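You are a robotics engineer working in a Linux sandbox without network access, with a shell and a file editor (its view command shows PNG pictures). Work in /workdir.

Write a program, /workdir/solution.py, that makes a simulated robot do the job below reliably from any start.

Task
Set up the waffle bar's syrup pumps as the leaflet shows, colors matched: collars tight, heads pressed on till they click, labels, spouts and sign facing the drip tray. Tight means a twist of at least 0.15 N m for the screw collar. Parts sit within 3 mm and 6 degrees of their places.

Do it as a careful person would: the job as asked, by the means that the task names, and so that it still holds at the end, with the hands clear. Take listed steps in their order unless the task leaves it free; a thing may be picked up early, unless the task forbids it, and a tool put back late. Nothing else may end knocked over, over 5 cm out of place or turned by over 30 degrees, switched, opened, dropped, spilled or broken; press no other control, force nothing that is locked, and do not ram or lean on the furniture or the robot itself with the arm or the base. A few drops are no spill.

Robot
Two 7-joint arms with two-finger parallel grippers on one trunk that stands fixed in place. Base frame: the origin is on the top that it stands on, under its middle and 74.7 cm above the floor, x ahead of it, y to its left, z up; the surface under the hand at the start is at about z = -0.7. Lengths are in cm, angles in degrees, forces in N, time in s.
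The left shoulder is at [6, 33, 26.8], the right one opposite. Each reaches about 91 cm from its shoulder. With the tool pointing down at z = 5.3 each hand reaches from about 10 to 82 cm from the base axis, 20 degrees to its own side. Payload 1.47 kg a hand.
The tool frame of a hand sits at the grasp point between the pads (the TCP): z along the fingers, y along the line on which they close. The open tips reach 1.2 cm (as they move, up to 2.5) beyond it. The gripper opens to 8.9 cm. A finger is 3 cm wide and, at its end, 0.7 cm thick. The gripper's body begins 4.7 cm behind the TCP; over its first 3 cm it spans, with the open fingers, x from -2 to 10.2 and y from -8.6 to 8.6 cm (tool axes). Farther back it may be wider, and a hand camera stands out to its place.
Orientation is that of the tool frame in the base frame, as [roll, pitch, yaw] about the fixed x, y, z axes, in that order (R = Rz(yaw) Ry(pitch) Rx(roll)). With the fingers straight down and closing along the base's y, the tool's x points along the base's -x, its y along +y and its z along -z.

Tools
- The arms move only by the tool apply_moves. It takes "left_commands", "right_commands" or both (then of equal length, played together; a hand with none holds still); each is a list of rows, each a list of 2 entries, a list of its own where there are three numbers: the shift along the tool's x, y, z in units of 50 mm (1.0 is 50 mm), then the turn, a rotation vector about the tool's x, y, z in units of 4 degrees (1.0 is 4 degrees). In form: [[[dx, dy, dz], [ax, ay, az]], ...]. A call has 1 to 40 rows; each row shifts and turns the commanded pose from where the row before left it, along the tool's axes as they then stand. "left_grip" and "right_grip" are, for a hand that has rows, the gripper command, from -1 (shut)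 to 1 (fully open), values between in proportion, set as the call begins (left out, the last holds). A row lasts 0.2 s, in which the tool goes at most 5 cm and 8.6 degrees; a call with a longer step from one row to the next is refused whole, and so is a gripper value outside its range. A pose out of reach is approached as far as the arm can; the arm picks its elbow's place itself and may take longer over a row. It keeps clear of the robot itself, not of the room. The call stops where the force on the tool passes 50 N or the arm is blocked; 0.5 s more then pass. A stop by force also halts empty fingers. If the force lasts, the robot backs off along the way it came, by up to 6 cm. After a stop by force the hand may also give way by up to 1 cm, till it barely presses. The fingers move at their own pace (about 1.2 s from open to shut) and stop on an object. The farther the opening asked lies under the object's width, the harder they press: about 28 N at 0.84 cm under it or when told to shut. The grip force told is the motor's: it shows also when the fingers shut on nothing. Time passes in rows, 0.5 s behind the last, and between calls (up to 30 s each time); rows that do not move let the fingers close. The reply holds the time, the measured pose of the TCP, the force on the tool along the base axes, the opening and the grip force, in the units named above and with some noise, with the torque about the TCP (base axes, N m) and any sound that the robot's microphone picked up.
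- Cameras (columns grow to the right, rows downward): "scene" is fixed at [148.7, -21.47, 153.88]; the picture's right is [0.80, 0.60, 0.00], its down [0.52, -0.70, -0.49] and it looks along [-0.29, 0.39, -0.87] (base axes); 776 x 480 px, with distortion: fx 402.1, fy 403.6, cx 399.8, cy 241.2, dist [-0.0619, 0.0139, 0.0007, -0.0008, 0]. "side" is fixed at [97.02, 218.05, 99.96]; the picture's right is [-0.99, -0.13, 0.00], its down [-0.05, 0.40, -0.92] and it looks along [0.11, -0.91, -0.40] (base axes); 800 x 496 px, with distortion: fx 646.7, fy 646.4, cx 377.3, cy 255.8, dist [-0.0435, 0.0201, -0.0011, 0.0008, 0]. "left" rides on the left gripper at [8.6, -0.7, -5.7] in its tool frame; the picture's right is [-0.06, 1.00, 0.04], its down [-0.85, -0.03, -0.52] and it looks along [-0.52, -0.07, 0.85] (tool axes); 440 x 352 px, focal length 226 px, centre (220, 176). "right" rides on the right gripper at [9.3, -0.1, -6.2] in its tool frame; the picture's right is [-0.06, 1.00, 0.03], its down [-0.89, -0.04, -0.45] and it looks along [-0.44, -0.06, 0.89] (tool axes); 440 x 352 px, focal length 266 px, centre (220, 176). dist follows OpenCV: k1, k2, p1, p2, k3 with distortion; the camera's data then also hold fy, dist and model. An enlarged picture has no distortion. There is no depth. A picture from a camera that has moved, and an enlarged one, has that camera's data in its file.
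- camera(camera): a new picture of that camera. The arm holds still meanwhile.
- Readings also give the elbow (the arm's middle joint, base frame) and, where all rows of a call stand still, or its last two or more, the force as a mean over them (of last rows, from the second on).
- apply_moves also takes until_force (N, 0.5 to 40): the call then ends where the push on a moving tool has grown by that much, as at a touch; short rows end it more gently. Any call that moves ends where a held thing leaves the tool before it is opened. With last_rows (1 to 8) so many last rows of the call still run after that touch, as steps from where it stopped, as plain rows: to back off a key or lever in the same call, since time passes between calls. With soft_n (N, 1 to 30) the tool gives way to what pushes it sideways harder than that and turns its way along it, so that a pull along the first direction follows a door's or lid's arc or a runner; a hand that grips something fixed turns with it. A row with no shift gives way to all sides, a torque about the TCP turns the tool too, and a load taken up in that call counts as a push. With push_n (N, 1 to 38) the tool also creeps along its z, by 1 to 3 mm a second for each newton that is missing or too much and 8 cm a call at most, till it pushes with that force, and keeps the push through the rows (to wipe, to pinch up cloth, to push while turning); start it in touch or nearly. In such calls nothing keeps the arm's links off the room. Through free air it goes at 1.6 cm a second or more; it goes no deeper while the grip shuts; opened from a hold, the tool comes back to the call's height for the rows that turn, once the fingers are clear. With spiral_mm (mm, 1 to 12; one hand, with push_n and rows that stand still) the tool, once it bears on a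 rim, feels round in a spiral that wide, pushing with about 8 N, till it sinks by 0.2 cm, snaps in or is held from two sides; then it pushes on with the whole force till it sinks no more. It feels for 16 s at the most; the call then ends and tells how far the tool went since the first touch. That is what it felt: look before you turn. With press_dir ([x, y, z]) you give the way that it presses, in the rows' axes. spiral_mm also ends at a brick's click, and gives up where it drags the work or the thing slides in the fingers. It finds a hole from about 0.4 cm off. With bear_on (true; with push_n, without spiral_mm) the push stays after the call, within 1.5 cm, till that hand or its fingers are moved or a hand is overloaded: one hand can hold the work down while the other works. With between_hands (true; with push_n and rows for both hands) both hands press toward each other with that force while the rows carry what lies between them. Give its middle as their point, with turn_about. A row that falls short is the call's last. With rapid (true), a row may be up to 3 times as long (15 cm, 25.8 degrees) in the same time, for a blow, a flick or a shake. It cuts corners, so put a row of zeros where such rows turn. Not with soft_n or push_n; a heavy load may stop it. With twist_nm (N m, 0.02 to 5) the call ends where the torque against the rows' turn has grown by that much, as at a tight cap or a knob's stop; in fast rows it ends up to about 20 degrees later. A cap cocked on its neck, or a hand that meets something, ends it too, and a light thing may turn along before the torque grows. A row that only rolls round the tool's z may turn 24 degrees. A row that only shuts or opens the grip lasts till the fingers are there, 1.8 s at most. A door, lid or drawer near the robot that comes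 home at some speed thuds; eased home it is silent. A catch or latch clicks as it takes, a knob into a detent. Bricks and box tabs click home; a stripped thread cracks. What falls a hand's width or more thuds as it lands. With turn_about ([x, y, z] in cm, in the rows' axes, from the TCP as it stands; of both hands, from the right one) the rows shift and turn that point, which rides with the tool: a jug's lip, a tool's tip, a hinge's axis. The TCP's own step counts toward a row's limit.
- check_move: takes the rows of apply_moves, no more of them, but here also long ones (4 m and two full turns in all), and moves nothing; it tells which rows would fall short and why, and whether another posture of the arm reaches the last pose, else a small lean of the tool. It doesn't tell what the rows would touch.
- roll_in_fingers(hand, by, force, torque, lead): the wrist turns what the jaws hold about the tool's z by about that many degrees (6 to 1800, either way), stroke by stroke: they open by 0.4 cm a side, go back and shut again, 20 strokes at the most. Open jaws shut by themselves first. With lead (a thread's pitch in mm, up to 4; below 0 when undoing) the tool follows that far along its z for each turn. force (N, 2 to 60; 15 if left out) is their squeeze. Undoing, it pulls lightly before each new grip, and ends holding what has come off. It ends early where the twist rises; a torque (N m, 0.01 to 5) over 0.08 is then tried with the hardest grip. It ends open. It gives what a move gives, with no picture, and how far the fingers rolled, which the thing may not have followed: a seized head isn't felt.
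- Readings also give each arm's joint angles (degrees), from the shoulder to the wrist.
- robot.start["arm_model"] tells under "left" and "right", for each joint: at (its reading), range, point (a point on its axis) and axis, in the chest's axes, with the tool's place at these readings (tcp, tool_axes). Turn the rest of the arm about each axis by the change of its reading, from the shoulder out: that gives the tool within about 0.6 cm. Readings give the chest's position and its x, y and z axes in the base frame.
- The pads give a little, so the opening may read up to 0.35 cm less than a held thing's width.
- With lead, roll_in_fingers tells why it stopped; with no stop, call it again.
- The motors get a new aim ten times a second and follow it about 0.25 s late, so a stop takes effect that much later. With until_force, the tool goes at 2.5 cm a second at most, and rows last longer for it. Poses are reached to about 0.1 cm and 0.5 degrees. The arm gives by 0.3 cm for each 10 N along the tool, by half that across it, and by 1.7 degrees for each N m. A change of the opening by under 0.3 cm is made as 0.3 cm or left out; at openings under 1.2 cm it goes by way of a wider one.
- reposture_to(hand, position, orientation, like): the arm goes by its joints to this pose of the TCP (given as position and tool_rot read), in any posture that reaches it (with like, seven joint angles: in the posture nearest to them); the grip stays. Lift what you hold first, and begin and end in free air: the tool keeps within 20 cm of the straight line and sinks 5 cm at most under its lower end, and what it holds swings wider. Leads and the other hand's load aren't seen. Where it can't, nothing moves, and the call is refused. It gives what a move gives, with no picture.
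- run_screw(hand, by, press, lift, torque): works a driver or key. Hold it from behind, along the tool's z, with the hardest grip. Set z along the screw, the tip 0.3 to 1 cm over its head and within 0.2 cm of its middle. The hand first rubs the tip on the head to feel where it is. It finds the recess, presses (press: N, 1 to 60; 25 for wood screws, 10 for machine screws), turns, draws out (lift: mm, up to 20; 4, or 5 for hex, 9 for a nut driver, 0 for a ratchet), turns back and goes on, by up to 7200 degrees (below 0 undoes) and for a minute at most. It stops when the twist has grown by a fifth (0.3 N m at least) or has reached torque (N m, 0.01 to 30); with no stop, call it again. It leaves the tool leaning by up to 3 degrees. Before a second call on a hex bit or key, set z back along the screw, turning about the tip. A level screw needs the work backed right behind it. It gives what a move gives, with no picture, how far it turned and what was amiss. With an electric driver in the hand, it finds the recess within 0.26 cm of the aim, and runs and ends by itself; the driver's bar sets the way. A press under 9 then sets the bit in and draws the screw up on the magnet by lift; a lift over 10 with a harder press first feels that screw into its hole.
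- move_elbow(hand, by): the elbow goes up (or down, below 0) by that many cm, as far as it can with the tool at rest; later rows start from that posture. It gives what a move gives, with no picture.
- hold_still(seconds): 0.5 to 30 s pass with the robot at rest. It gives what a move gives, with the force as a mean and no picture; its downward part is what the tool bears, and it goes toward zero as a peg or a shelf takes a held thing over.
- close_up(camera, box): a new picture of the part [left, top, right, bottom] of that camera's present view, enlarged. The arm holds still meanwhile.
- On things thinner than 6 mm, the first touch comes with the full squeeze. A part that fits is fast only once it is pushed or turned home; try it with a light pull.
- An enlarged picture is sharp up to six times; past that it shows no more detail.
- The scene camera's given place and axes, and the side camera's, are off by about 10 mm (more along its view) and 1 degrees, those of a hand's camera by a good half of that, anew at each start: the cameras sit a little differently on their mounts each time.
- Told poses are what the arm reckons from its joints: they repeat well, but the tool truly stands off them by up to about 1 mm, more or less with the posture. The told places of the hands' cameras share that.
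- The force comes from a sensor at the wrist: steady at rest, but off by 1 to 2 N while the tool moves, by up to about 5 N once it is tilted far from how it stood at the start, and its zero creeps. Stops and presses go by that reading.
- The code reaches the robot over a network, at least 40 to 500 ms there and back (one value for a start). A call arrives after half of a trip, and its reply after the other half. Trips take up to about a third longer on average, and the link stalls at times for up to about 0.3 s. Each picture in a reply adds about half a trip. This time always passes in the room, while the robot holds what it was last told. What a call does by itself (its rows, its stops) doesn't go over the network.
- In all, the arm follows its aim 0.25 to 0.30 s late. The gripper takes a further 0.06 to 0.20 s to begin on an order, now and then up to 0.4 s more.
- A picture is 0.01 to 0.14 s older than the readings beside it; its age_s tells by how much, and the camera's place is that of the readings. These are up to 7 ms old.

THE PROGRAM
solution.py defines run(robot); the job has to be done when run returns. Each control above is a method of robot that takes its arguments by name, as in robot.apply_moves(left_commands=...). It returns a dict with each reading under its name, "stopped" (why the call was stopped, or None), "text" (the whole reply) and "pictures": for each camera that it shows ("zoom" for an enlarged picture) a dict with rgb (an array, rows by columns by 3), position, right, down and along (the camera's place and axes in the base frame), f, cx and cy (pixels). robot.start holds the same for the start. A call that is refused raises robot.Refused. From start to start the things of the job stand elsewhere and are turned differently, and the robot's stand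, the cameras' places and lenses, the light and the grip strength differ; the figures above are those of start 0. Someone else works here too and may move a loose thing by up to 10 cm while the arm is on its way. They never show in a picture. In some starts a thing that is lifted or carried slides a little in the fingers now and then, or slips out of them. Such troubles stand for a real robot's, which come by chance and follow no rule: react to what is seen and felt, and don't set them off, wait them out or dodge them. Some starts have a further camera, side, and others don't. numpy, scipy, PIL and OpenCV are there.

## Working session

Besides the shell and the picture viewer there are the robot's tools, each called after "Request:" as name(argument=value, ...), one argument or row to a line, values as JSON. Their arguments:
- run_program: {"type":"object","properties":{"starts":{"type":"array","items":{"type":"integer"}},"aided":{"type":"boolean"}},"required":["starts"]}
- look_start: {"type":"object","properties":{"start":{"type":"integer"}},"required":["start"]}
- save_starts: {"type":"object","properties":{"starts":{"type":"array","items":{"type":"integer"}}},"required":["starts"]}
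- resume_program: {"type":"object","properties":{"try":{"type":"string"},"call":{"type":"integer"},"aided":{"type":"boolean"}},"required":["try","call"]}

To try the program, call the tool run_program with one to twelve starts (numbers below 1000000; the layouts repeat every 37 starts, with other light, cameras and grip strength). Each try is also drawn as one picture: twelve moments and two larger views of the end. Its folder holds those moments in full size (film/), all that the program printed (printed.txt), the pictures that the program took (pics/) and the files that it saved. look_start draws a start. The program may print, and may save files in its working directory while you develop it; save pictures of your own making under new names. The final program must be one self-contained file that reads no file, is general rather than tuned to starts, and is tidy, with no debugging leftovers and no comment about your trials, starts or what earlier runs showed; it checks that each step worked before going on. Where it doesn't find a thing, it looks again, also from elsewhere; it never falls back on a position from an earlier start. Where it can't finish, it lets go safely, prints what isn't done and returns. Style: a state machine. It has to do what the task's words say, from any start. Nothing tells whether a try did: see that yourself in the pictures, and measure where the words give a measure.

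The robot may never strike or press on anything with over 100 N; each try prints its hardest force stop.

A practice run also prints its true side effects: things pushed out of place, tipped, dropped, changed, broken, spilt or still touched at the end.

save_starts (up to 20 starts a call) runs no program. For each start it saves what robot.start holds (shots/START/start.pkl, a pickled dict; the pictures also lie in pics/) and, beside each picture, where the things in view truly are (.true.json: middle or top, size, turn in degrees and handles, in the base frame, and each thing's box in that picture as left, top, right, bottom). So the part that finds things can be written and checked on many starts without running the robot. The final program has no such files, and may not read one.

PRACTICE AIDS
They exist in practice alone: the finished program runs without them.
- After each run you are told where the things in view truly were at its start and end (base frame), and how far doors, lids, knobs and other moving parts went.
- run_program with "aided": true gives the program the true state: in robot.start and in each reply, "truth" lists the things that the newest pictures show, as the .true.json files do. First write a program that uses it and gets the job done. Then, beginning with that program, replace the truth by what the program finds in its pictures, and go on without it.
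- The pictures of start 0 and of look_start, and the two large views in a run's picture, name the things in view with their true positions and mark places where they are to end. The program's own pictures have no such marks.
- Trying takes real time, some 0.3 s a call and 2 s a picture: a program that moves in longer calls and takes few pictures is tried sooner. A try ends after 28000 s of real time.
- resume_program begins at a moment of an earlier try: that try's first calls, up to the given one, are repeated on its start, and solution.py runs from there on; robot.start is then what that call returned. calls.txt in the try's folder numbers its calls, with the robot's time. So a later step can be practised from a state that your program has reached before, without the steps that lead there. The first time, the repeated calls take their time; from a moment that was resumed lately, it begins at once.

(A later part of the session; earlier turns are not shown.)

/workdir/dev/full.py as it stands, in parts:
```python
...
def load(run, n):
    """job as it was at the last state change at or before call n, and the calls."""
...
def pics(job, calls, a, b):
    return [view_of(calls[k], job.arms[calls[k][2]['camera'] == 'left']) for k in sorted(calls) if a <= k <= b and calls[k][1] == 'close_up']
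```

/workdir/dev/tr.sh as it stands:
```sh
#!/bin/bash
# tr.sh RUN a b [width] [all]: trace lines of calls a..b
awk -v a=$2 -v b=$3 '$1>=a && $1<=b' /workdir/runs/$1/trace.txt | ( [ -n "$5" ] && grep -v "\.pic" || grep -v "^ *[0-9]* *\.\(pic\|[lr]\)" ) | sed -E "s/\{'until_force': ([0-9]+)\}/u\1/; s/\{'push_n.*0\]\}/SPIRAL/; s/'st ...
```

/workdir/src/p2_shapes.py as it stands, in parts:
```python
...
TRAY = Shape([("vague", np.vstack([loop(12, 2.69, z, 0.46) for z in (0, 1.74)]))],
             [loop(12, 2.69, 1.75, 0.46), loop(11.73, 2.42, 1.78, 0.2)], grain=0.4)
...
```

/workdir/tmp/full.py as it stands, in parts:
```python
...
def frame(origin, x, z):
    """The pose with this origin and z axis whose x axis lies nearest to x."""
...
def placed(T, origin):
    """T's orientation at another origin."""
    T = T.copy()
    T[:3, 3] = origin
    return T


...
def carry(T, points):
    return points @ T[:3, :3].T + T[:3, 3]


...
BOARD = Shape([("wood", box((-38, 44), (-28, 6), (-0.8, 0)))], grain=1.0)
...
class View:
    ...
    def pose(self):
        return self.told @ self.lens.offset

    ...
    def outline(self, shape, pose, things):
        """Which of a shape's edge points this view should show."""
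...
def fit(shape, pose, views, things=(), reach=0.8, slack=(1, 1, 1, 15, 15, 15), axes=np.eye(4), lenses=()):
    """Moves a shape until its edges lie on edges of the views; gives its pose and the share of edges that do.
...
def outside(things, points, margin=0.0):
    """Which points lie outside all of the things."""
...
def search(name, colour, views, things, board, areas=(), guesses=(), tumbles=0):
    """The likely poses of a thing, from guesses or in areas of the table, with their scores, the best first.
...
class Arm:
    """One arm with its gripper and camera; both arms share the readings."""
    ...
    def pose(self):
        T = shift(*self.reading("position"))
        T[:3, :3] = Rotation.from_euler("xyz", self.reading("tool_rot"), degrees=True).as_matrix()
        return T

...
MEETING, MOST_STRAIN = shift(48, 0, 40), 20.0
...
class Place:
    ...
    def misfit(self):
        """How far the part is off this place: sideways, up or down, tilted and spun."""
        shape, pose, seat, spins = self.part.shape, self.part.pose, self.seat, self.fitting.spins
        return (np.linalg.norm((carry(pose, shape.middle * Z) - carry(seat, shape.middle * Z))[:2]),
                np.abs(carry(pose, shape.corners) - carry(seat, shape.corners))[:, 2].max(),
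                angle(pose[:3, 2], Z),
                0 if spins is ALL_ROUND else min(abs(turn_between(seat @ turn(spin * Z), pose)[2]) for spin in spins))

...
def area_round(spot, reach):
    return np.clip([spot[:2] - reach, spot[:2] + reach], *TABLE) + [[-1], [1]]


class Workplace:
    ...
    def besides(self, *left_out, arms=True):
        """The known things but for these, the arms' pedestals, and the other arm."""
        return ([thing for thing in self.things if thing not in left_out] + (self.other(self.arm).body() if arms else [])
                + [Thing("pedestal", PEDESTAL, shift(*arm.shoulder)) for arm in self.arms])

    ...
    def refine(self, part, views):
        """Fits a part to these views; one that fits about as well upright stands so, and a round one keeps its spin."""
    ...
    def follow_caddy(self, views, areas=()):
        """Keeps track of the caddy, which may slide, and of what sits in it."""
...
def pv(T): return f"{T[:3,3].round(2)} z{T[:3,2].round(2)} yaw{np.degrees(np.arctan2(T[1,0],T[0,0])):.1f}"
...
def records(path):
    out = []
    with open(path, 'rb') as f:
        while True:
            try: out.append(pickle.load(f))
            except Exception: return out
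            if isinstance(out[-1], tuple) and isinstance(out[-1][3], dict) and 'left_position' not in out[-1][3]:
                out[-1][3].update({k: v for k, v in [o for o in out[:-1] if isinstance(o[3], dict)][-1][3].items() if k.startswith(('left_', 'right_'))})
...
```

```bash
cd /workdir && python -m dev.v 032_start387 99 112 112 1 && cat src/p5_find.py
```

```text
# ------------------------------------------------------------------ finding things

class Kind:
    """A sort of thing.

    It is told by its shape and by a paint, which it wears in patches under some breadth: between two heights and on its label.
    Par is what it scores when in plain sight. It may lie in any of the rests, give or take the wobble.
    """

    def __init__(self, shape, paint, breadth, heights, par, rests=((0, 0, 0),), wobble=4, label=()):
        self.shape, self.paint, self.breadth, self.par, self.wobble = shape, paint, breadth, par, wobble
        spots = shape.skin[(shape.skin[:, 2] > heights[0]) & (shape.skin[:, 2] < heights[1])]
        self.spots = np.array([*label, *CHANCE.permutation(spots)])[:70]
        self.rests = Rotation.from_rotvec(np.array(rests, float), degrees=True)


CHANCE = np.random.default_rng(0)
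SURE, LIKELY, POSSIBLE = 0.8, 0.62, 0.3
LABEL = box(np.linspace(-1.9, 1.9, 6), [-2.7], np.linspace(3.1, 6.0, 6))
SIDES = [(90, 0, 0), (-90, 0, 0), (0, 90, 0), (0, -90, 0)]
KINDS = {"caddy": Kind(CADDY, "brown", 20, (1, 4), 0.22, wobble=0),
         "leaflet": Kind(LEAFLET, "paper", 60, (1, 20), 0.3, wobble=0),
         "tray": Kind(TRAY, "steel", 10, (1, 2), 0.4, [(0, 0, 0), (0, 0, 0), (18, 0, 0)], 1),
         "grate": Kind(GRATE, "steel", 10, (1, 2), 0.42, [(0, 0, 0), (0, 0, 0), (14, 0, 0)], 1),
         "sign": Kind(SIGN, "dark", 9, (3, 9.5), 0.44, [(0, 0, 0), (50, 0, 0), (80, 0, 0), (0, 90, 0)], 10),
         "crock": Kind(CROCK, None, 2.5, (6.62, 7.4), 0.28, [(0, 0, 0)] * 3 + SIDES, label=LABEL[::2]),
         "barrel": Kind(BARREL, "white", 4, (0, 8.8), 0.26, [(0, -80, 0), (0, -84, 0), (0, 0, 0)], 10),
         "collar": Kind(COLLAR, "black", 5, (0, 2), 0.38, [(0, 0, 0), (180, 0, 0), (90, 0, 0)], 8),
         "head": Kind(HEAD, None, 4, (0.8, 3), 0.38, [(0, 0, 0), (15, 0, 0), (0, 180, 0), (0, 90, 0), (0, -90, 0)], 8)}


class Glow:
    """How well a paint stands out in space, over some views, apart from known things that wear it too."""

    def __init__(self, views, paint, size, alike):
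        self.maps = [(view, view.contrast(paint, size, alike)) for view in views]

    def __call__(self, groups):
        sums = sum(sample(image, view.project(groups)[0]) for view, image in self.maps).mean(-2)
        return np.maximum(sums[..., 0], 0) / (sums[..., 1] + 1.0)

    def where_seen(self, points, things):
        sums = sum(sample(image, view.project(points[view.shows(points, things, -0.02)])[0]).sum(0) for view, image in self.maps)
        return max(sums[0], 0) / (sums[1] + 0.5 * len(points))


def outside(things, points, margin=0.0):
    """Which points lie outside all of the things."""
    clear = np.ones(len(points), bool)
    for thing in things:
        close = clear & (np.linalg.norm(points - thing.middle, axis=1) < thing.shape.radius + margin)
        if close.any():
            clear[close] = thing.shape.distance(carry(inverse(thing.pose), points[close])) > margin
    return clear


def candidates(kind, glow, things, low, high):
    """Poses within a box, whose floor is the table, at which a kind of thing covers patches of a paint."""
    grain = max(0.6, kind.shape.radius / 10)
    grid = np.stack(np.meshgrid(*map(np.arange, low, high, (grain, grain, 1.5 * grain))), -1).reshape(-1, 3)
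    heat = glow(grid[:, None]) ** 4
    warm = np.argsort(-heat)[:8000]
    grid, heat = grid[warm], heat[warm] * outside(things, grid[warm], 0.5) + 1e-12
    hull = kind.shape.corners[ConvexHull(kind.shape.corners).vertices]

    def score(turns, places):
        over = (turns[:, 2] @ hull.T).min(1) + places[:, 2] - low[2]
        spots = np.einsum("nij,kj->nki", turns, kind.spots) + places[:, None]
        return glow(spots) * ramp(over, -2.5, -0.5) * ramp(over, 8, 1.5)

    count = 4000
    rests = CHANCE.integers(len(kind.rests), size=count)
    turns = (Rotation.from_euler("z", CHANCE.uniform(0, 360, (count, 1)), degrees=True) * kind.rests[rests]).as_matrix()
    places = grid[CHANCE.choice(len(grid), count, p=heat / heat.sum())]
    places = places - np.einsum("nij,nj->ni", turns, CHANCE.choice(kind.spots, count))
    middles = places + turns @ kind.shape.middle
    seeds = []
    for i in np.argsort(-score(turns, places))[:1000]:
        peers = [k for k in seeds if rests[k] == rests[i]]
        near = [k for k in peers if np.linalg.norm(middles[k] - middles[i]) < 1.5 + kind.shape.radius / 2]
        if len(peers) < 36 / len(kind.rests) and len(near) < 2 and all(np.trace(turns[k].T @ turns[i]) < 2.7 for k in near):
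            seeds.append(i)
    turns, places, tries = turns[seeds], places[seeds], 30
    centre = kind.spots.mean(0)
    for size in np.geomspace(1, 0.15, 7):
        steps = CHANCE.normal(0, size, (len(seeds), tries, 6)) * (np.arange(tries) > 0)[:, None]
        twist = steps[..., 3:].reshape(-1, 3) * [kind.wobble, kind.wobble, 18]
        tried = Rotation.from_rotvec(twist, degrees=True).as_matrix() @ np.repeat(turns, tries, 0)
        moved = np.repeat(places + turns @ centre, tries, 0) + 1.2 * grain * steps[..., :3].reshape(-1, 3) - tried @ centre
        scores = score(tried, moved).reshape(-1, tries)
        best = scores.argmax(1) + tries * np.arange(len(seeds))
        turns, places, scores = tried[best], moved[best], scores.max(1)
    return [frame(places[i], turns[i, :, 0], turns[i, :, 2]) for i in np.argsort(-scores) if scores[i] > 0.4 * scores.max()]


def flat_guesses(views, things, low, high, level):
    """Poses in an area at which the sign, lying flat with its upper face on some level, has edges along all four rims."""
    grain, found = 0.2, []
    grid = np.stack(np.meshgrid(*map(np.arange, np.subtract(low, 5), np.add(high, 5), (grain, grain)), level), -1)[:, :, 0]
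    edges, counts = 0, 0.5
    for view in views:
        down, right = np.gradient(view.colours(grid).mean(-1))
        doubled, seen = (right + 1j * down) ** 2, view.shows(grid.reshape(-1, 3), things, 0.4).reshape(down.shape)
        edges, counts = edges + seen * doubled / (np.abs(doubled) + 0.03 ** 2), counts + seen
    for spin in range(0, 180, 4):
        across, rims = (edges / counts * np.exp(-2j * np.radians(spin))).real, []
        corners = np.int32(carry(turn(spin * Z), loop(2.8, 5, 0))[:, :2] / grain + 30.5)
        for k in range(4):
            rim = cv2.line(np.zeros((61, 61)), corners[k - 1], corners[k], 1.0, 2)
            rims.append(cv2.filter2D(across * (-1) ** k, -1, rim / rim.sum()))
        scores = np.min(rims, 0) + 0.3 * np.mean(rims, 0)
        found.append((scores.max(), shift(*grid.reshape(-1, 3)[scores.argmax()]) @ turn(spin * Z) @ turn(90 * X) @ shift(0, -0.4, -5)))
    return [pose for _, pose in distinct(sorted(found, key=lambda each: -each[0]))[:3]]


def edge_shares(shape, groups, pose, views, things):
    """How clearly the views show each group of a shape's edge points, and how many of these they should show."""
    size = groups.max() + 1
    hits, counts = np.zeros((2, size))
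    for view in views:
        which = view.outline(shape, pose, things)
        if len(which):
            _, places, strengths, _ = view.edges(carry(pose, shape.points[which]), shape.tangents[which] @ pose[:3, :3].T, 0.2)
            hits += np.bincount(groups[which], (strengths * np.exp(-0.5 * (places / 0.1) ** 2)).max(1), size)
            counts += np.bincount(groups[which], None, size)
    return hits / (counts + 10), counts


def weakest_rim(pose, views, things):
    """How well the views show the least clear of the sign's rims; one of them may be hidden."""
    x, _, z = (SIGN.points / (2.8, 1, 5) - Z).T
    shares, counts = edge_shares(SIGN, np.argmax([x, -x, z, -z], axis=0), pose, views, things)
    return np.sort(shares)[int(counts.min() < 15)]


def way_up(pose, views, things):
    """A collar's pose with its wide mouth and its narrow hole at the ends where the views show them."""
    inner = np.int32(np.linalg.norm(COLLAR.points[:, :2], axis=1) < 1.7)
    return max(pose, pose @ shift(*2 * COLLAR.middle) @ turn(180 * X), key=lambda way: edge_shares(COLLAR, inner, way, views, things)[0][1])


def over_floor(board, points):
    """How far points are from the board or, beside it, the table."""
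    local = carry(inverse(board), points)
    return np.minimum(BOARD.distance(local), local[:, 2] + 0.8)


def overhang(skin, things, board):
    """How far the middle of a body, given by points all over it, stands out beyond what could bear it."""
    heights = over_floor(board, skin)
    borne = skin[(heights < heights.min() + 0.7) | ~outside(things, skin, 0.5)] - skin.mean(0)
    return max((borne @ turn(bearing * Z)[:3, 0]).min() for bearing in range(0, 360, 30))


def tumbled(shape, pose):
    """A pose shifted and turned by chance."""
    middle = shift(*carry(pose, shape.middle))
    return middle @ shift(*CHANCE.normal((0, 0, 0.3), 0.6)) @ turn(CHANCE.normal(0, 50 / shape.radius, 3)) @ inverse(middle) @ pose


def search(name, colour, views, things, board, areas=(), guesses=(), tumbles=0):
    """The likely poses of a thing, from guesses or in areas of the table, with their scores, the best first.

    While none is sure, the best ones are tumbled so many times, since a thing may lean on others in any way.
    """
    kind = KINDS[name]
    leaflets = [thing for thing in things if thing.name == "leaflet"]
    alike = [thing for thing in things if thing.name in ("links", "hand") or thing in leaflets and not colour
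             or thing.name in KINDS and (KINDS[thing.name].paint, thing.colour) == (kind.paint, colour)]
    glow, level, tilt = Glow(views, colour or kind.paint, kind.breadth, alike), board[2, 3] - 0.8, 2 * kind.wobble + 0.01

    def settled(guess, reach=max(0.8, kind.shape.radius / 7)):
        pose, share = fit(kind.shape, guess, views, things, reach, (1, 1, 0.3, tilt, tilt, 15))
        skin = carry(pose, kind.shape.skin)
        lift = over_floor(board, skin).min()
        afloat = ramp(abs(lift), 0.2, 0.6) * (lift < 0 or outside(things, skin, 0.3).all())
        sunk = ramp(outside(things if angle(pose[:3, 2], Z) > 30 else leaflets, skin[::5], -0.4).mean(), 0.95, 0.8)
        if name == "sign":
            proof = weakest_rim(pose, views, things) * (1 - 0.75 * ramp(overhang(skin, things, board), 1, 2))
        else:
            proof = glow.where_seen(carry(pose, kind.spots), things + [Thing(name, kind.shape, pose)] * (name == "crock"))
        witnessed = ramp(sum(view.shows(skin[::len(skin) // 50], []).mean() for view in views), 0.5, 2.5) if areas else 1
        return share * np.sqrt(proof) * witnessed * (1 - 0.25 * afloat) * (1 - 0.5 * sunk) / kind.par, pose

    found = [settled(guess) for guess in guesses] + [settled(guess, 0.5) for guess in guesses[:1]]
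    for low, high in areas:
        for guess in candidates(kind, glow, things, (*low, level), (*high, level + 11)):
            lift = over_floor(board, carry(guess, kind.shape.corners)).min()
            found.append(settled(shift(z=-lift * (abs(lift) < 1.2)) @ guess))
        if name == "sign":
            found += [settled(guess) for rise in (0.8, 1.6, 2.4) for guess in flat_guesses(views, things, low, high, level + rise)]
    found.sort(key=lambda each: -each[0])
    for _ in range(tumbles):
        if found[0][0] < SURE:
            found += [settled(tumbled(kind.shape, pose)) for _, pose in found[:3] for _ in range(12)]
            found.sort(key=lambda each: -each[0])
    return found


def distinct(found):
    """Those of some scored poses that are not close to a better one."""
    return [(score, pose) for k, (score, pose) in enumerate(found) if all(gap(pose, better)[0] > 3 for _, better in found[:k])]


def onto_slits(pose, views, things):
    """The grate's pose, slid along its length until all its slits lie on dark stripes."""
    along = np.arange(-24, 24, 0.05)
    points, stripes = carry(pose, box(along, (-1.2, -0.4, 0.4, 1.2), [1.35])), 0
    for view in views:
        light = view.colours(points).reshape(len(along), -1).mean(1)
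        dark = np.minimum(np.roll(light, 10), np.roll(light, -10)) - light
        stripes += (np.tanh(dark.clip(0) / 0.1) - 0.3) * view.shows(points, things).reshape(len(along), -1).all(1)
    slips = np.arange(-12, 12, 0.05)
    return pose @ shift(slips[np.argmax(np.interp(slips[:, None, None] + SLITS[:, None] + (-0.15, 0, 0.15), along, stripes).sum((1, 2)))])


def wears(paint, pose, patch, views, things):
    """How much of a patch that faces a thing's -y has this paint, in any light; None where no view shows it."""
    paint, points, values = paint.replace("orange", "amber"), carry(pose, patch), []
    for view in views:
        if angle(-pose[:3, 1], view.pose[:3, 3] - points.mean(0)) < 72:
            values += list(paint_match(paint, view.colours(points[view.shows(points, things)])))
    return np.mean(values) if len(values) > len(patch) / 3 else None


MARKS = {"crock": ([LABEL], [turn(spin * Z) for spin in (0, 90, 180, 270)]),
         "sign": ([box(np.linspace(-2.1, 2.1, 7), [-0.42], np.linspace(*band, 5)) for band in ((3.3, 6.7), (8.2, 9.3))],
                  [turn(spin * Z) @ end for end in (shift(z=10) @ turn(180 * Y), np.eye(4)) for spin in (180, 0)])}


def marked_way(part, views, things):
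    """A part's pose with its label or face where the views show it, and whether they leave no doubt of that."""
    patches, ways = MARKS[part.name]
    shares = [[wears(part.colour or "slate", part.pose @ way, patch, views, things) for patch in patches] for way in ways]
    scores = np.array([sum(0.17 if share is None else share for share in each) for each in shares])
    second, first = np.argsort(scores, kind="stable")[-2:]
    return part.pose @ ways[first], scores[first] > scores[second] + 0.1
```

View /workdir/tmp/m.png

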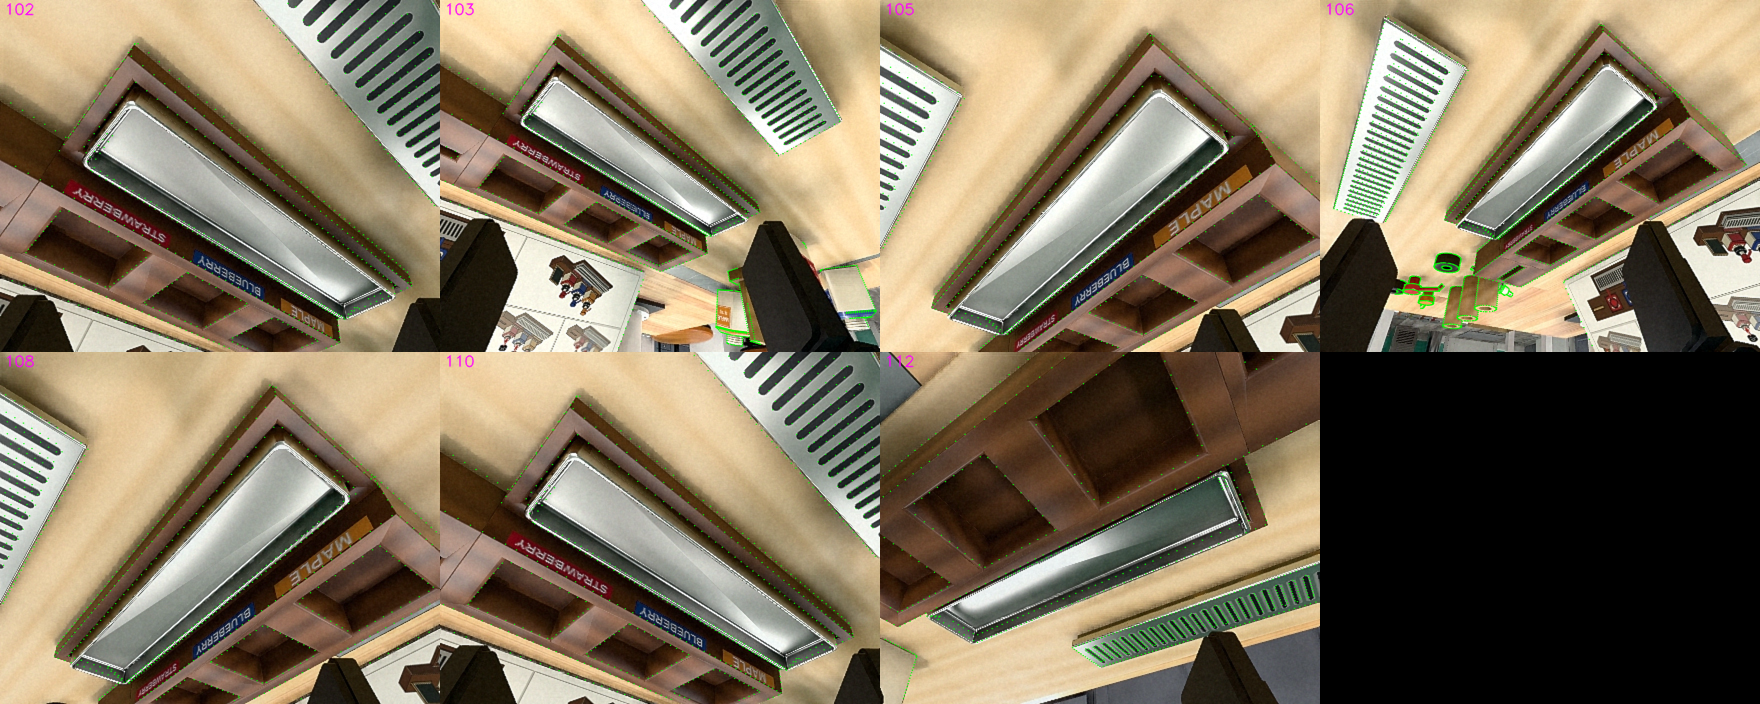

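```bash
cd /workdir && cat src/p4_sight.py
```

```text
# ------------------------------------------------------------------ pictures

class Thing:
    """Something on the table: its shape, where it is, whether that is in doubt, and whether it is known to be gone from there."""

    def __init__(self, name, shape, pose, colour=None, doubtful=False):
        self.name, self.shape, self.pose, self.colour = name, shape, pose, colour
        self.doubtful, self.gone = doubtful, False

    @property
    def middle(self):
        return carry(self.pose, self.shape.middle)


class Lens:
    """How a hand camera truly sits against its told place, and its colour cast."""

    def __init__(self):
        self.reset()

    def reset(self):
        self.offset, self.cast = np.eye(4), np.zeros(3, np.float32)


def ramp(value, none, full):
    return np.clip((value - none) / (full - none), 0, 1)


def paint_match(paint, logs):
    """How well colours, as logarithms, go with a paint."""
    warm, yellow, light = logs[..., 0] - logs[..., 1], logs[..., 1] - logs[..., 2], logs.mean(-1) - 5.24
    blue = ramp(yellow, -0.1, -0.28) * ramp(warm, 0.3, 0.1)
    red = ramp(warm - yellow, 0.15, 0.4) * ramp(warm, 0.1, 0.3)
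    grey = ramp(yellow, 0.24, 0.13) * ramp(warm, 0.18, 0.1) * (1 - blue)
    slate = ramp(warm, 0.16, 0.06)
    amber = ramp(warm + yellow, 0.55, 1.0) * ramp(warm, 0.15, 0.29) * (1 - red)
    return {"red": red, "blue": blue, "amber": amber, "orange": amber * ramp(light, -1.0, -0.6), "steel": grey,
            "white": grey * ramp(light, -0.3, 0.0), "paper": grey * ramp(light, -0.5, -0.25),
            "black": grey * ramp(light, -0.25, -0.55), "slate": slate, "dark": slate * ramp(light, -0.4, -0.9),
            "brown": ramp(warm, 0.1, 0.2) * ramp(light, -0.1, -0.3) * ramp(yellow, 0.5, 0.35) * (1 - red)}[paint]


def sample(image, pixels):
    """An image's values at these places, given as rows of pixels."""
    flat = np.clip(pixels.reshape(-1, 2) - 0.5, -5, 5000).astype(np.float32)
    padded = np.resize(flat, (len(flat) // 1000 + 1, 1000, 2))
    values = cv2.remap(image, padded, None, cv2.INTER_LINEAR)
    return values.reshape(-1, *image.shape[2:])[:len(flat)].reshape(*pixels.shape[:-1], *image.shape[2:])


def in_sight(points, eye, things, margin):
    """Which points none of the things, grown by the margin, hides from the eye."""
    seen, rays = np.ones(len(points), bool), points - eye
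    for thing in things:
        to_thing = thing.middle - eye
        share = np.clip(rays @ to_thing / np.sum(rays * rays, -1), 0, 1)
        close = seen & (np.linalg.norm(rays * share[:, None] - to_thing, axis=1) < thing.shape.radius + 1)
        if close.any():
            back = inverse(thing.pose)
            seen[close] = ~thing.shape.hides(carry(back, points[close]), carry(back, eye), margin)
    return seen


class View:
    """A hand camera's picture, where it was taken from, and the screens that the hand itself puts in it."""

    def __init__(self, picture, lens, mount, width):
        self.rgb, self.lens = np.ascontiguousarray(picture["rgb"]), lens
        self.told = frame(picture["position"], picture["right"], picture["along"])
        self.focus, self.centre = picture["f"], np.array([picture["cx"], picture["cy"]])
        self.fingers = Thing("fingers", hand(width, whole=False), self.told @ inverse(mount))
        self.screens = [self.fingers]
        self.logs = np.log(cv2.GaussianBlur(self.rgb.astype(np.float32), (0, 0), 0.9) + 25)
        tones = self.logs @ np.float32([[0.25, 1, 0], [0.25, -1, 0.8], [0.25, 0, -0.8]])
        self.slopes = [cv2.Sobel(tones, cv2.CV_32F, *order, scale=1 / 8) for order in ((1, 0), (0, 1))]

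    @property
    def pose(self):
        return self.told @ self.lens.offset

    def project(self, points):
        """Pixels and depths of these points."""
        seen = carry(inverse(self.pose), points)
        return self.centre + self.focus * seen[..., :2] / np.maximum(seen[..., 2:], 0.1), seen[..., 2]

    def frames(self, points, border=3):
        pixels, depth = self.project(points)
        return (depth > 1) & (pixels > border).all(-1) & (pixels < np.array(self.rgb.shape[1::-1]) - border).all(-1)

    def shows(self, points, things, margin=0.15):
        """Which points are in the picture and not behind a screen or one of the things."""
        seen = self.frames(points)
        seen[seen] = in_sight(points[seen], self.pose[:3, 3], [*self.screens, *things], margin)
        return seen

    def colours(self, points):
        return sample(self.logs, self.project(points)[0]) - self.lens.cast

    def contrast(self, paint, size, things):
        """A picture of where a paint stands out in patches under so many cm wide, beside one of what the things leave free."""
        free = np.ones(self.logs.shape[:2], np.float32)
        for thing in [*self.screens, *things]:
            for corners in thing.shape.solids:
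                pixels, depth = self.project(carry(thing.pose, corners))
                if (depth > 1).sum() > 2:
                    cv2.fillConvexPoly(free, cv2.convexHull(pixels[depth > 1].astype(np.int32)), 0)
        free = cv2.erode(free, np.ones((5, 5)))
        match = paint_match(paint, self.logs - self.lens.cast) * free
        span = int(size * self.focus / self.pose[2, 3]) + 1
        around = cv2.blur(match, (2 * span,) * 2) / (cv2.blur(free, (2 * span,) * 2) + 0.01)
        broad = cv2.morphologyEx(match, cv2.MORPH_OPEN, np.ones((span | 1,) * 2))
        return np.dstack([(match - np.maximum(around, broad)) * free, free])

    def outline(self, shape, pose, things):
        """Which of a shape's edge points this view should show."""
        eye = carry(inverse(pose), self.pose[:3, 3])
        facing = np.einsum("nkd,nd->nk", shape.faces, eye - shape.points) > 0
        which = np.flatnonzero(np.where(shape.sharp, facing.any(1), facing[:, 0] != facing[:, 1]))
        points = carry(pose, shape.points[which])
        which = which[self.frames(points) if shape is self.fingers.shape else self.shows(points, things)]
        return which[~shape.hides(shape.points[which], eye, -0.01)]

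    def edges(self, points, tangents, reach):
        """Looks across the projected edges for edges in the picture, as far as the reach in cm.

        Gives for each point the directions in which a shift moves it across by a cm, as seen at its depth,
        and the places and strengths of the edges found.
        """
        pixels, depth = self.project(points)
        along = unit(self.project(points + 0.01 * tangents)[0] - pixels)
        across, scale = along[:, ::-1] * [1, -1], depth / self.focus
        count = int(np.clip(reach / scale.min(), 3, 40))
        steps = np.arange(-count - 1, count + 2)
        right, down = (sample(slope, pixels[:, None] + steps[:, None] * across[:, None]) for slope in self.slopes)
        steep, askew = (np.linalg.norm(right * way[:, :1, None] + down * way[:, 1:, None], axis=2) for way in (across, along))
        before, here, after = steep[:, :-2], steep[:, 1:-1], steep[:, 2:]
        peak = (here > before) & (here >= after)
        places = steps[1:-1] + peak * 0.5 * (before - after) / np.minimum(before - 2 * here + after, -1e-9)
        clear = np.maximum(here - 2 * askew[:, 1:-1], 0) ** 2
        ways = np.column_stack([across, -np.sum(across * (pixels - self.centre), 1) / self.focus]) @ self.pose[:3, :3].T
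        return ways, places * scale[:, None], peak * clear / (clear + 0.02 ** 2), scale


def nudge(step):
    return shift(*step[:3]) @ turn(np.degrees(step[3:]))


def fit(shape, pose, views, things=(), reach=0.8, slack=(1, 1, 1, 15, 15, 15), axes=np.eye(4), lenses=()):
    """Moves a shape until its edges lie on edges of the views; gives its pose and the share of edges that do.

    The slack is how far it may be off along and about the axes. The lenses given are adjusted with it.
    """
    doubt = np.concatenate([slack[:3], np.radians(slack[3:])] + [[1, 1, 1, 0.03, 0.03, 0.03]] * len(lenses))
    total, share = np.zeros(len(doubt)), 0.0
    for blur in np.geomspace(reach / 2, 0.03, 4):
        pivot = placed(axes, carry(pose, shape.middle))
        found = []
        for view in views:
            for seen, at in [(shape, pose)] + [(view.fingers.shape, view.fingers.pose)] * bool(lenses):
                which = view.outline(seen, at, things)
                if len(which) > 5:
                    points = carry(at, seen.points[which])
                    ways, *edges = view.edges(points, seen.tangents[which] @ at[:3, :3].T, 2.5 * blur)
                    moved, looked = (np.hstack([ways @ about[:3, :3], np.cross(points - about[:3, 3], ways) @ about[:3, :3]])
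                                     for about in (pivot, view.pose))
                    found.append((np.hstack([moved * (seen is shape)] + [-looked * (lens is view.lens) for lens in lenses]), *edges))
        if not found:
            return pose, 0.0
        step = np.zeros(len(doubt))
        for sharpen in np.geomspace(1, 0.5, 6):
            normal, pull, hits = np.diag(doubt ** -2), -total * doubt ** -2, []
            for J, places, strengths, scale in found:
                spread = np.maximum(blur * sharpen, 0.9 * scale)
                votes = strengths * np.exp(-0.5 * ((places - (J @ step)[:, None]) / spread[:, None]) ** 2)
                weights = 0.2 / (votes.sum(1) + 0.15) / (spread ** 2 + 0.05 ** 2)
                normal = normal + J.T @ (J * (weights * votes.sum(1))[:, None])
                pull = pull + J.T @ (weights * np.sum(votes * places, 1))
                hits.append(votes.max(1))
            step = np.linalg.solve(normal, pull)
        total += step
        pose, share = pivot @ nudge(step[:6]) @ inverse(pivot) @ pose, np.concatenate(hits).mean()
        for k, lens in enumerate(lenses, 1):
            lens.offset = lens.offset @ nudge(step[6 * k:6 * k + 6])
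    return pose, share


class Imprint:
    """The edges that the hand's camera shows of a part when it is grasped, to tell later whether it has slid."""

    def __init__(self, shape, hold, view):
        tool = view.fingers.pose
        pose, _ = fit(shape, tool @ hold, [view], (), 0.4, (0.1, 0.1, 0.1, 1, 1, 1), tool)
        which = view.outline(shape, pose, [])
        points, tangents = shape.points[which], shape.tangents[which]
        if len(which):
            ways, places, strengths, _ = view.edges(carry(pose, points), tangents @ pose[:3, :3].T, 0.2)
            votes = strengths * np.exp(-0.5 * (places / 0.08) ** 2)
            points = points + places[range(len(which)), votes.argmax(1), None] * ways / np.sum(ways ** 2, 1, keepdims=True) @ pose[:3, :3]
            points, tangents = points[votes.max(1) > 0.2], tangents[votes.max(1) > 0.2]
        self.shape, self.pose = shape.traced(points, tangents), inverse(tool) @ pose
        self.spins = (-14, -6, 6, 14) if shape is HEAD else ()

    def slide(self, view, tips):
        """How the part has moved in the tool's axes since it was last seen, if it has; it stays between the fingertips."""
        tool = view.fingers.pose
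        was, pivot = tool @ self.pose, shift(z=tips - 0.6)

        def trial(guess, cost=0.0):
            pose, share = fit(self.shape, guess, [view], (), 0.7, (0.2, 0.03, 0.2, 0.5, 2, 2), tool)
            skin = carry(inverse(tool) @ pose, self.shape.skin)
            fallen = skin[np.abs(skin[:, 0]) < 1.4, 2].min(initial=9) > tips
            return cost + 0.06 * self.shape.stray(pose, was) + fallen - share, pose, share

        trials = [trial(tool @ shift(x, 0, z) @ pivot @ turn(tilt * Y) @ inverse(pivot) @ self.pose, 0.1 * abs(x))
                  for x in (0, -0.5, 0.5) for z in (0, 0.4, 0.8) for tilt in (0, -9, 9)]
        best = min(trials + [trial(shift(z=-drop) @ was, 0.05) for drop in np.arange(1.2, 3.7, 0.4)], key=lambda each: each[0])
        _, pose, share = min([best] + [trial(best[1] @ turn(spin * Z), 0.03) for spin in self.spins], key=lambda each: each[0])
        _, unmoved = fit(self.shape, was, [view], (), 0.2, (0.02, 0.02, 0.02, 0.2, 0.2, 0.2), tool)
        if share < 1.1 * unmoved + 0.05 or self.shape.stray(pose, was) < 0.1:
            return None
        self.pose = inverse(tool) @ pose
        return inverse(tool) @ pose @ inverse(was) @ tool
```

```bash
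cd /workdir && grep -n "TRAY\b" -A7 src/p2_shapes.py | head -40; grep -h "does not sit right" -B5 runs/0[23]*/trace.txt | grep "refine\|misfit" | cut -c1-130 | head -60
```

```text
144:TRAY = Shape([("vague", np.vstack([loop(12, 2.69, z, 0.46) for z in (0, 1.74)]))],
145-             [loop(12, 2.69, 1.75, 0.46), loop(11.73, 2.42, 1.78, 0.2)], grain=0.4)
146-SLITS = np.linspace(-11.04, 11.04, 24)
147-GRATE = Shape([("vague", box((-12, 12), (-2.7, 2.7), (0.6, 1.34))), ("vague", box((-11.6, 11.6), (-2.3, 2.3), (0, 0.6)))],
148-              [loop(11.98, 2.66, 1.35)] + [loop(0.2, 1.7, 1.35, 0.19) + [x, 0, 0] for x in SLITS], grain=0.4)
149-SIGN = Shape([("wood", box((-2.8, 2.8), (-0.4, 0.4), (0, 10)))], grain=0.3)
150-CROCK = Shape([("cream", np.vstack([loop(2.68, 2.68, z, 0.6) for z in (0, 6.6)])),
151-               ("colour", np.vstack([loop(2.68, 2.68, 6.6, 0.6), loop(2.68, 2.68, 6.75, 0.6), loop(1.98, 1.98, 7.42, 0.6)])),
 110  refine grate [48.03  7.82  2.38] z[ 0.02 -0.02  1.  ] yaw91.3 ERR[0.04 0.   0.08] tilt 1.5/0 yaw 92.0
 110  misfit [0.13 0.42 1.6 ]
 526  refine head [ 36.64 -14.67  12.98] z[-0.  0.  1.] yaw83.0 ERR[-0.07 -0.02 -0.07] tilt 0.0/1 yaw 84.0
 526  misfit [0.13 0.08 4.99]
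 571  refine head [42.25  2.59 12.95] z[-0.03  0.07  1.  ] yaw95.8 ERR[ 0.   -0.02  0.04] tilt 4.5/1 yaw 95.0
 571  misfit [0.13 0.22 4.6 ]
 512  refine head [43.19 -4.97 13.18] z[0. 0. 1.] yaw95.2 ERR[-0.02  0.11  0.03] tilt 0.0/1 yaw 94.0
 512  misfit [0.15 0.06 8.84]
 628  refine head [43.03  0.4  13.05] z[-0.03  0.1   0.99] yaw93.8 ERR[-0.01 -0.04  0.04] tilt 5.8/1 yaw 93.0
 628  misfit [0.12 0.16 5.87]
 109  refine grate [51.7  -2.88  3.03] z[ 0.01 -0.03  1.  ] yaw92.2 ERR[ 0.01 -1.91 -0.07] tilt 1.8/2 yaw -88.0
 109  misfit [6.94 0.87 1.88]
 672  refine head [ 42.96 -10.84  13.09] z[0.02 0.09 1.  ] yaw88.1 ERR[-0.01 -0.1   0.  ] tilt 5.2/3 yaw 89.0
 672  misfit [0.03 0.2  5.56]
 626  refine head [42.99  0.6  12.52] z[ 0. -0.  1.] yaw90.8 ERR[-0.01  0.03 -0.03] tilt 0.0/1 yaw 90.0
 626  misfit [0.05 0.   6.78]
 865  refine head [40.92  3.84 12.42] z[-0.01  0.07  1.  ] yaw83.1 ERR[-0.02 -0.01  0.01] tilt 4.2/1 yaw 84.0
 865  misfit [0.09 0.14 4.39]
 716  refine head [41.52 11.05 12.97] z[-0.03  0.07  1.  ] yaw94.6 ERR[-0.02  0.01  0.06] tilt 4.4/1 yaw 95.0
 716  misfit [0.12 0.17 4.45]
 106  refine tray [49.5  -7.21  0.56] z[ 0.11 -0.02  0.99] yaw-95.5 
 106  misfit [0.08 0.42 6.48 0.07]
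 143  refine grate [49.2  -2.19  3.03] z[-0.09  0.02  1.  ] yaw-88.7 
 143  misfit [1.01 1.18 5.31 1.87]
```

```bash
cd /workdir && cat > dev/t_check.py <<'E'
"""python -m dev.t_check 'glob' names: replay check states; compare free fit with the fit at the seat"""
from dev.full import *
import dev.full as F
names=sys.argv[2].split(',')
for f in sorted(glob.glob('runs/'+sys.argv[1])):
    r=f.split('/')[1]; C=records(f+'/calls.pkl'); S=records(f+'/states.pkl'); rec=F.records
    for s,s2 in zip(S,S[1:]):
        if s['name']!='check': continue
        F.records=lambda p: C if 'calls' in p else [s]
        job,calls,st=load(r,s['n']); F.records=rec
        place=job.place; part=place.part
        if place.name not in names: continue
        V=pics(job,calls,s['n']+1,s2['n'])
        if len(V)!=4: continue
        views,wide=V[::2],V[1::2]
        job.follow_caddy(wide); others=job.besides(part)
        score,part.pose=search(part.name,part.colour,views,others,job.board,(),[part.pose,placed(part.pose,place.seat[:3,3])])[0]
        job.refine(part,views)
        _,free=fit(part.shape,part.pose,views,others,0.2,(.01,.01,.01,.01,.01,.01))
        seat=frame(place.seat[:3,3],part.pose[:3,0],Z)
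        p,share=fit(part.shape,seat,views,others,0.3,(0.1,0.1,0.03,.01,.01,3))
        print(r,s['n'],place.name,s2['name'],np.round(place.misfit(),2),f'free {free:.2f} seat {share:.2f} ratio {share/free:.2f}',(p-seat)[:3,3].round(2),flush=True)
E
OMP_NUM_THREADS=1 python -m dev.t_check '03*' tray > tmp/ck.txt; wc -l tmp/ck.txt; awk '{for(i=1;i<=NF;i++) if($i=="ratio") print $(i+1), $0}' tmp/ck.txt | sort -n | head -12; grep -c "0\.   *[0-9.]* *\]" tmp/ck.txt
```

```text
48 tmp/ck.txt
0.94 031_start345 74 tray choose [0.12 0.16 0.   0.04] free 0.61 seat 0.57 ratio 0.94 [0.07 0.02 0.  ]
0.96 031_start330 68 tray choose [0.09 0.12 0.   0.01] free 0.71 seat 0.69 ratio 0.96 [ 0.01 -0.08  0.06]
0.96 032_start404 68 tray choose [0.12 0.09 0.   0.32] free 0.66 seat 0.63 ratio 0.96 [ 0.02 -0.1   0.03]
0.97 030_start314 80 tray choose [0.04 0.04 0.   0.08] free 0.62 seat 0.60 ratio 0.97 [ 0.    0.04 -0.03]
0.97 033_start440 70 tray choose [0.17 0.08 0.   0.48] free 0.62 seat 0.60 ratio 0.97 [-0.05 -0.14  0.03]
0.98 031_start340 94 tray choose [0.1  0.11 0.   0.11] free 0.69 seat 0.68 ratio 0.98 [ 0.04 -0.09  0.08]
0.98 033_start437 74 tray choose [0.14 0.09 0.   0.05] free 0.62 seat 0.61 ratio 0.98 [ 0.1  -0.08  0.03]
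0.99 030_start310 73 tray choose [0.11 0.05 0.   0.39] free 0.72 seat 0.71 ratio 0.99 [ 0.03 -0.09  0.03]
0.99 030_start317 68 tray choose [0.08 0.04 0.   0.06] free 0.63 seat 0.62 ratio 0.99 [ 0.07 -0.    0.01]
0.99 031_start324 68 tray choose [0.11 0.02 0.   0.06] free 0.70 seat 0.69 ratio 0.99 [ 0.06 -0.08 -0.01]
0.99 031_start342 126 tray choose [0.08 0.06 0.   0.02] free 0.72 seat 0.72 ratio 0.99 [0.03 0.06 0.03]
0.99 031_start343 74 tray choose [0.06 0.03 0.   0.07] free 0.68 seat 0.67 ratio 0.99 [0.05 0.04 0.02]
48
```

```bash
cd /workdir && grep "387\|recover" tmp/ck.txt; awk '{for(i=1;i<=NF;i++) if($i=="ratio") print $(i+1), $0}' tmp/ck.txt | sort -n | tail -4; cat > dev/t_x.py <<'E'
from dev.full import *
job,calls,st=load('032_start387',111)
print(st['name'],st['n'])
V=pics(job,calls,107,112); part=job.place.part; others=job.besides(part); place=job.place
for k in range(3):
    part.pose=place.seat
    found=search('tray',None,V,others,job.board,[area_round(part.middle,part.shape.radius)],[part.pose],tumbles=4)
    for s,p in found[:3]: print(round(s,2),pv(p),[len(v.outline(TRAY,p,others)) for v in V], outside(others,carry(p,TRAY.skin)[::5],-0.4).mean().round(2))
    part.pose=found[0][1]; job.refine(part,V); print('  ->',pv(part.pose))
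E
OMP_NUM_THREADS=1 python -m dev.t_x; sed -n 112,143p src/p2_shapes.py
```

```text
032_start387 98 tray recover [0.02 0.01 0.   0.18] free 0.64 seat 0.64 ratio 1.00 [ 0.01 -0.02 -0.  ]
1.01 032_start388 80 tray choose [0.07 0.02 0.   0.32] free 0.73 seat 0.73 ratio 1.01 [0.03 0.06 0.01]
1.01 033_start419 92 tray choose [0.1  0.04 0.   0.09] free 0.62 seat 0.63 ratio 1.01 [ 0.08  0.04 -0.01]
1.02 030_start307 74 tray choose [0.09 0.06 0.   0.08] free 0.56 seat 0.57 ratio 1.02 [ 0.07  0.   -0.01]
1.02 032_start394 86 tray choose [0.07 0.04 0.   0.19] free 0.51 seat 0.53 ratio 1.02 [0.01 0.07 0.  ]
recover 106
1.16 [48.77 -7.08 -0.2 ] z[ 0.29 -0.04  0.96] yaw84.5 [145, 145, 31] 0.82
1.12 [49.48 -7.22  0.57] z[ 0.01 -0.    1.  ] yaw84.7 [285, 285, 225] 0.59
0.94 [49.23 -7.07  0.22] z[ 0.13 -0.05  0.99] yaw83.3 [252, 252, 186] 0.79
  -> [48.5  -7.11 -0.32] z[ 0.43 -0.05  0.9 ] yaw84.4
1.21 [48.83 -7.09 -0.12] z[ 0.29 -0.04  0.96] yaw84.4 [147, 147, 69] 0.8
1.12 [49.48 -7.22  0.57] z[ 0.01 -0.    1.  ] yaw84.7 [285, 285, 225] 0.59
0.94 [49.23 -7.07  0.22] z[ 0.13 -0.05  0.99] yaw83.3 [252, 252, 186] 0.79
  -> [48.87 -7.07 -0.12] z[ 0.24 -0.05  0.97] yaw83.9
1.15 [48.79 -7.04 -0.18] z[ 0.28 -0.04  0.96] yaw84.2 [146, 146, 47] 0.82
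1.12 [49.48 -7.22  0.57] z[ 0.01 -0.    1.  ] yaw84.7 [285, 285, 225] 0.59
0.96 [48.83 -8.36 -0.11] z[ 0.07 -0.01  1.  ] yaw-95.7 [260, 260, 134] 0.93
  -> [48.42 -7.39 -0.39] z[ 0.43 -0.05  0.9 ] yaw84.5
    solids = [("black", np.vstack([box((-1.5, 1.5), (y, y + 0.7), (tip - 3.9, tip - 0.15)),
                                   box((-1.35, 1.35), (y, y + 0.7), [tip])])),
              ("black", box((-0.8, 0.8), (y + 0.6, y + 1.27), (tip - 3.9, tip - 0.85))),
              ("vague", box((-1.4, 1.4), (y + 0.1, y + 1.6), (tip - 5.2, tip - 3.9))),
              ("vague", np.vstack([box((-0.7, 0.7), (y + 0.3, y + 1.7), [tip - 4.3]),
                                   box((-0.7, 0.7), [out], (back, back - 1)), box((-0.7, 0.7), (1, 5), [-9])]))]
    solids += [(paint, corners * [1, -1, 1]) for paint, corners in solids]
    if whole:
        solids += [("vague", np.vstack([box((-2.6, 2.6), (-5, 5), [-4.7]), box((-3.9, 3.9), (-5, 5), (-14, -20))])),
                   ("vague", box((6.9, 11.3), (-2.3, 2.3), (-10.3, -5.9))),
                   ("vague", np.vstack([box((7, 9), (-1, 1), [-8]), box((2, 4.5), (-1, 1), [-13])])),
                   ("vague", box((-5.8, -3), (-2.5, 2.5), (-12, -8.2)))]
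    return Shape(solids, grain=1.0 if whole else 0.3)


def hand(width, whole=True):
    return gripper(round(max(float(width), 0.0), 1), whole)


COLOURS = ("red", "orange", "blue")
POCKETS, SLOT, RECESS, GRATE_SEAT = (-8.5, 0.0, 8.5), (16.75, 0.0), (0.0, -7.92), (0.0, -8.07)
STAND, TUBES = (-31.5, 0.55, 0.4), [(x, 0.45, 0) for x in (24.5, 31.0, 37.5)]

CADDY = Shape([("brown", box((-13, 20.5), (-4, 4), (0, 3.8))), ("brown", box((-13, 13), (-11.7, -3.9), (0, 1.38)))],
              [loop(2.82, 2.82, 3.8) + [x, 0, 0] for x in POCKETS]
              + [loop(2.9, 0.5, 3.8) + [*SLOT, 0], loop(12.15, 2.83, 1.38) + [*RECESS, 0]], grain=0.6)
BOARD = Shape([("wood", box((-38, 44), (-28, 6), (-0.8, 0)))], grain=1.0)
HOLDERS = Shape([("wood", lathe((1.65, 0), (1.65, 6.55)) + tube) for tube in TUBES]
                + [("wood", box((-35.4, -27.6), (-0.9, 2.0), (0, 1.65)))], grain=0.3)
PEDESTAL = Shape([("vague", lathe((7, -27), (7, 2), sides=12))], [loop(1, 1, 0)], grain=1.5)
LEAFLET = Shape([("white", np.vstack([box((-21, 21), (-9.65, 9.65), (0, 0.57)), box((-21, 21), (5.3, 6.3), [26.5])]))], grain=1.0)
```

```bash
cd /workdir && grep -n "BOARD" src/*.py | cut -c1-140; sed -i 's/BOARD = Shape(\[("wood", box((-38, 44), (-28, 6), (-0.8, 0)))\], grain=1.0)/BOARD = Shape([("wood", box((-38, 44), (-28, 6), (-4, 0)))], grain=1.0)/' src/p2_shapes.py && OMP_NUM_THREADS=1 python -m dev.t_x; dev/tr.sh 032_start387 133 160 150 | grep -v "plan_pick.*inf" | head -50
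```

```text
src/p2_shapes.py:138:BOARD = Shape([("wood", box((-38, 44), (-28, 6), (-0.8, 0)))], grain=1.0)
src/p5_find.py:147:    return np.minimum(BOARD.distance(local), local[:, 2] + 0.8)
src/p7_plan.py:189:                    + BOARD.distance(carry(inverse(obstacles.board) @ step, sprinkle(part))).min(initial=2) for step in s
recover 106
1.12 [49.48 -7.22  0.57] z[ 0.01 -0.    1.  ] yaw84.7 [285, 285, 225] 0.59
0.98 [48.77 -7.06 -0.21] z[ 0.28 -0.04  0.96] yaw84.4 [144, 144, 31] 0.82
0.94 [49.23 -7.07  0.22] z[ 0.13 -0.05  0.99] yaw83.3 [252, 252, 186] 0.79
  -> [49.47 -7.22  0.54] z[0. 0. 1.] yaw84.9
1.12 [49.48 -7.22  0.57] z[ 0.01 -0.    1.  ] yaw84.7 [285, 285, 225] 0.59
1.01 [48.77 -7.17 -0.18] z[ 0.3  -0.03  0.95] yaw84.7 [144, 144, 53] 0.81
0.94 [49.23 -7.07  0.22] z[ 0.13 -0.05  0.99] yaw83.3 [252, 252, 186] 0.79
  -> [49.47 -7.22  0.54] z[0. 0. 1.] yaw84.9
1.12 [49.48 -7.22  0.57] z[ 0.01 -0.    1.  ] yaw84.7 [285, 285, 225] 0.59
0.99 [48.79 -7.04 -0.18] z[ 0.28 -0.04  0.96] yaw84.2 [146, 146, 47] 0.82
0.96 [48.83 -8.36 -0.11] z[ 0.07 -0.01  1.  ] yaw-95.7 [260, 260, 134] 0.93
  -> [49.47 -7.22  0.54] z[0. 0. 1.] yaw84.9
 136 fit pick 1 share 0.81 [-0.05 -0.2 0.04] 0.3
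 136 fit pick 3 share 0.69 [0.02 -0.01 0.17] 1.2
 136 refine grate [62.13 -2.37 -0.1 ] z[0. -0. 1.] yaw84.7 
 141 fit __init__ 1 share 0.53 [0.02 -0.06 0.21] 0.8
 142 == carry_over [grate] right 861s
 147 hold 0.94 0.51 vs grasp [-0.01 0. -0.02] [0. 0. 0.] 
 148 == insert [grate] right 876s
 149 !r apply 16 u4 [49.54, -7.17, 5.24] [-179.9, 0.0, 84.5] F [0.6, 0.3, -0.1] w 5.4 {'TOUCH'}
 149 above 0.64
 150 !r apply 4 SPIRAL [49.74, -7.17, 4.62] [-179.0, 0.1, 84.8] F [0.3, 0.3, 0.6] w 5.4 {'it sank and bears again, or is held from two sides', 'the ri
 150 above 0.02
 152 == check [grate] right 898s
 160 caddy 2 share 0.75 [-0.03 0.02] 0.0 stray 0.03 
 160 search grate [0.97] [49.78 -7.21 1.95] z[0.01 -0. 1. ] yaw84.7 0.2s
 160 refine grate [49.78 -7.21 1.95] z[0. 0. 1.] yaw84.7 
 160 misfit [0.22 0.15 0. 0.03]
 160 == choose [grate] right 909s
 160 == locate [orange crock] right 909s
```

```bash
cd /workdir
(OMP_NUM_THREADS=1 timeout 570 python -m dev.t_sur '033_*' > tmp/sur.txt 2>&1 & (OMP_NUM_THREADS=1 timeout 570 python -m dev.fake 9 2>&1 | tail -5; OMP_NUM_THREADS=1 timeout 300 python -m dev.fake 10 2>&1 | tail -5) > tmp/fk.txt; wait); cut -c1-220 tmp/sur.txt | tail -40; cat tmp/fk.txt
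```

```text
033_start410 gra 147|28 tra 103|44 hear 130|34 heao 132|35 heab 145|24 cror 147|23 croo 135|20 crob 153|19 col 137/136/116|42 bar 133/132/118|26 35s
033_start419 gra 111|22 tra 106|69 hear 114|24 heao 82|17 heab 110|33 cror 120|19 croo 118|16 crob 131|26 col 111/108/86|60 bar 105/103/96|21 39s
033_start426 gra 124|23 tra 91|51 hear 138|27 heao 108|23 heab 126| cror 142|13 croo 120|11 crob 118|11 col 124/104/54|80!!! bar 132/98/69|34 92s
033_start427 gra 117|35 tra 95|58 hear 88|35 heao 74|29 heab 107| cror 145|10 croo 103|16 crob 109|13 col 103/93/86|38 bar 119/102/71|36 90s
033_start432 gra 114|37 tra 108|62 hear 112|21 heao 104|15 heab 103|15 cror 120|16 croo 111|11 crob 114|13 col 121/108/95|36 bar 134/120/113|21 33s
033_start435 gra 119|45 tra 116|65 hear 110|28 heao 124| heab 127|14 cror 149|12 croo 112|11 crob 149|14 col 110/110/92|67 bar 135/134/122|33 35s
033_start436 gra 119|28 tra 108|56 hear 112|21 heao 108|22 heab 108| cror 125|24 croo 107|14 crob 121|20 col 111/94/87|48 bar 138/122/90|43 39s
033_start437 gra 117|30 tra 116|63 hear 104|22 heao 96|25 heab 99|26 cror 142|19 croo 125|14 crob 146|24 col 115/101/95|74 bar 140/129/115|24 62s
033_start438 gra 109|31 tra 72|69 hear 105|14 heao 107| heab 113| cror 130|17 croo 100|13 crob 140|23 col 112/109/108|29 bar 127/111/105|31 68s
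033_start440 gra 106|23 tra 82|49 hear 114|22 heao 114|19 heab 109| cror 102|24 croo 117|13 crob 112|12 col 113/97/83|24 bar 103/95/95|21 41s
The syrup pumps are set up.
mem 249 calls 639 pics 194 real 140s cpu 139s
The syrup pumps are set up.
mem 248 calls 616 pics 188 real 130s cpu 129s
```

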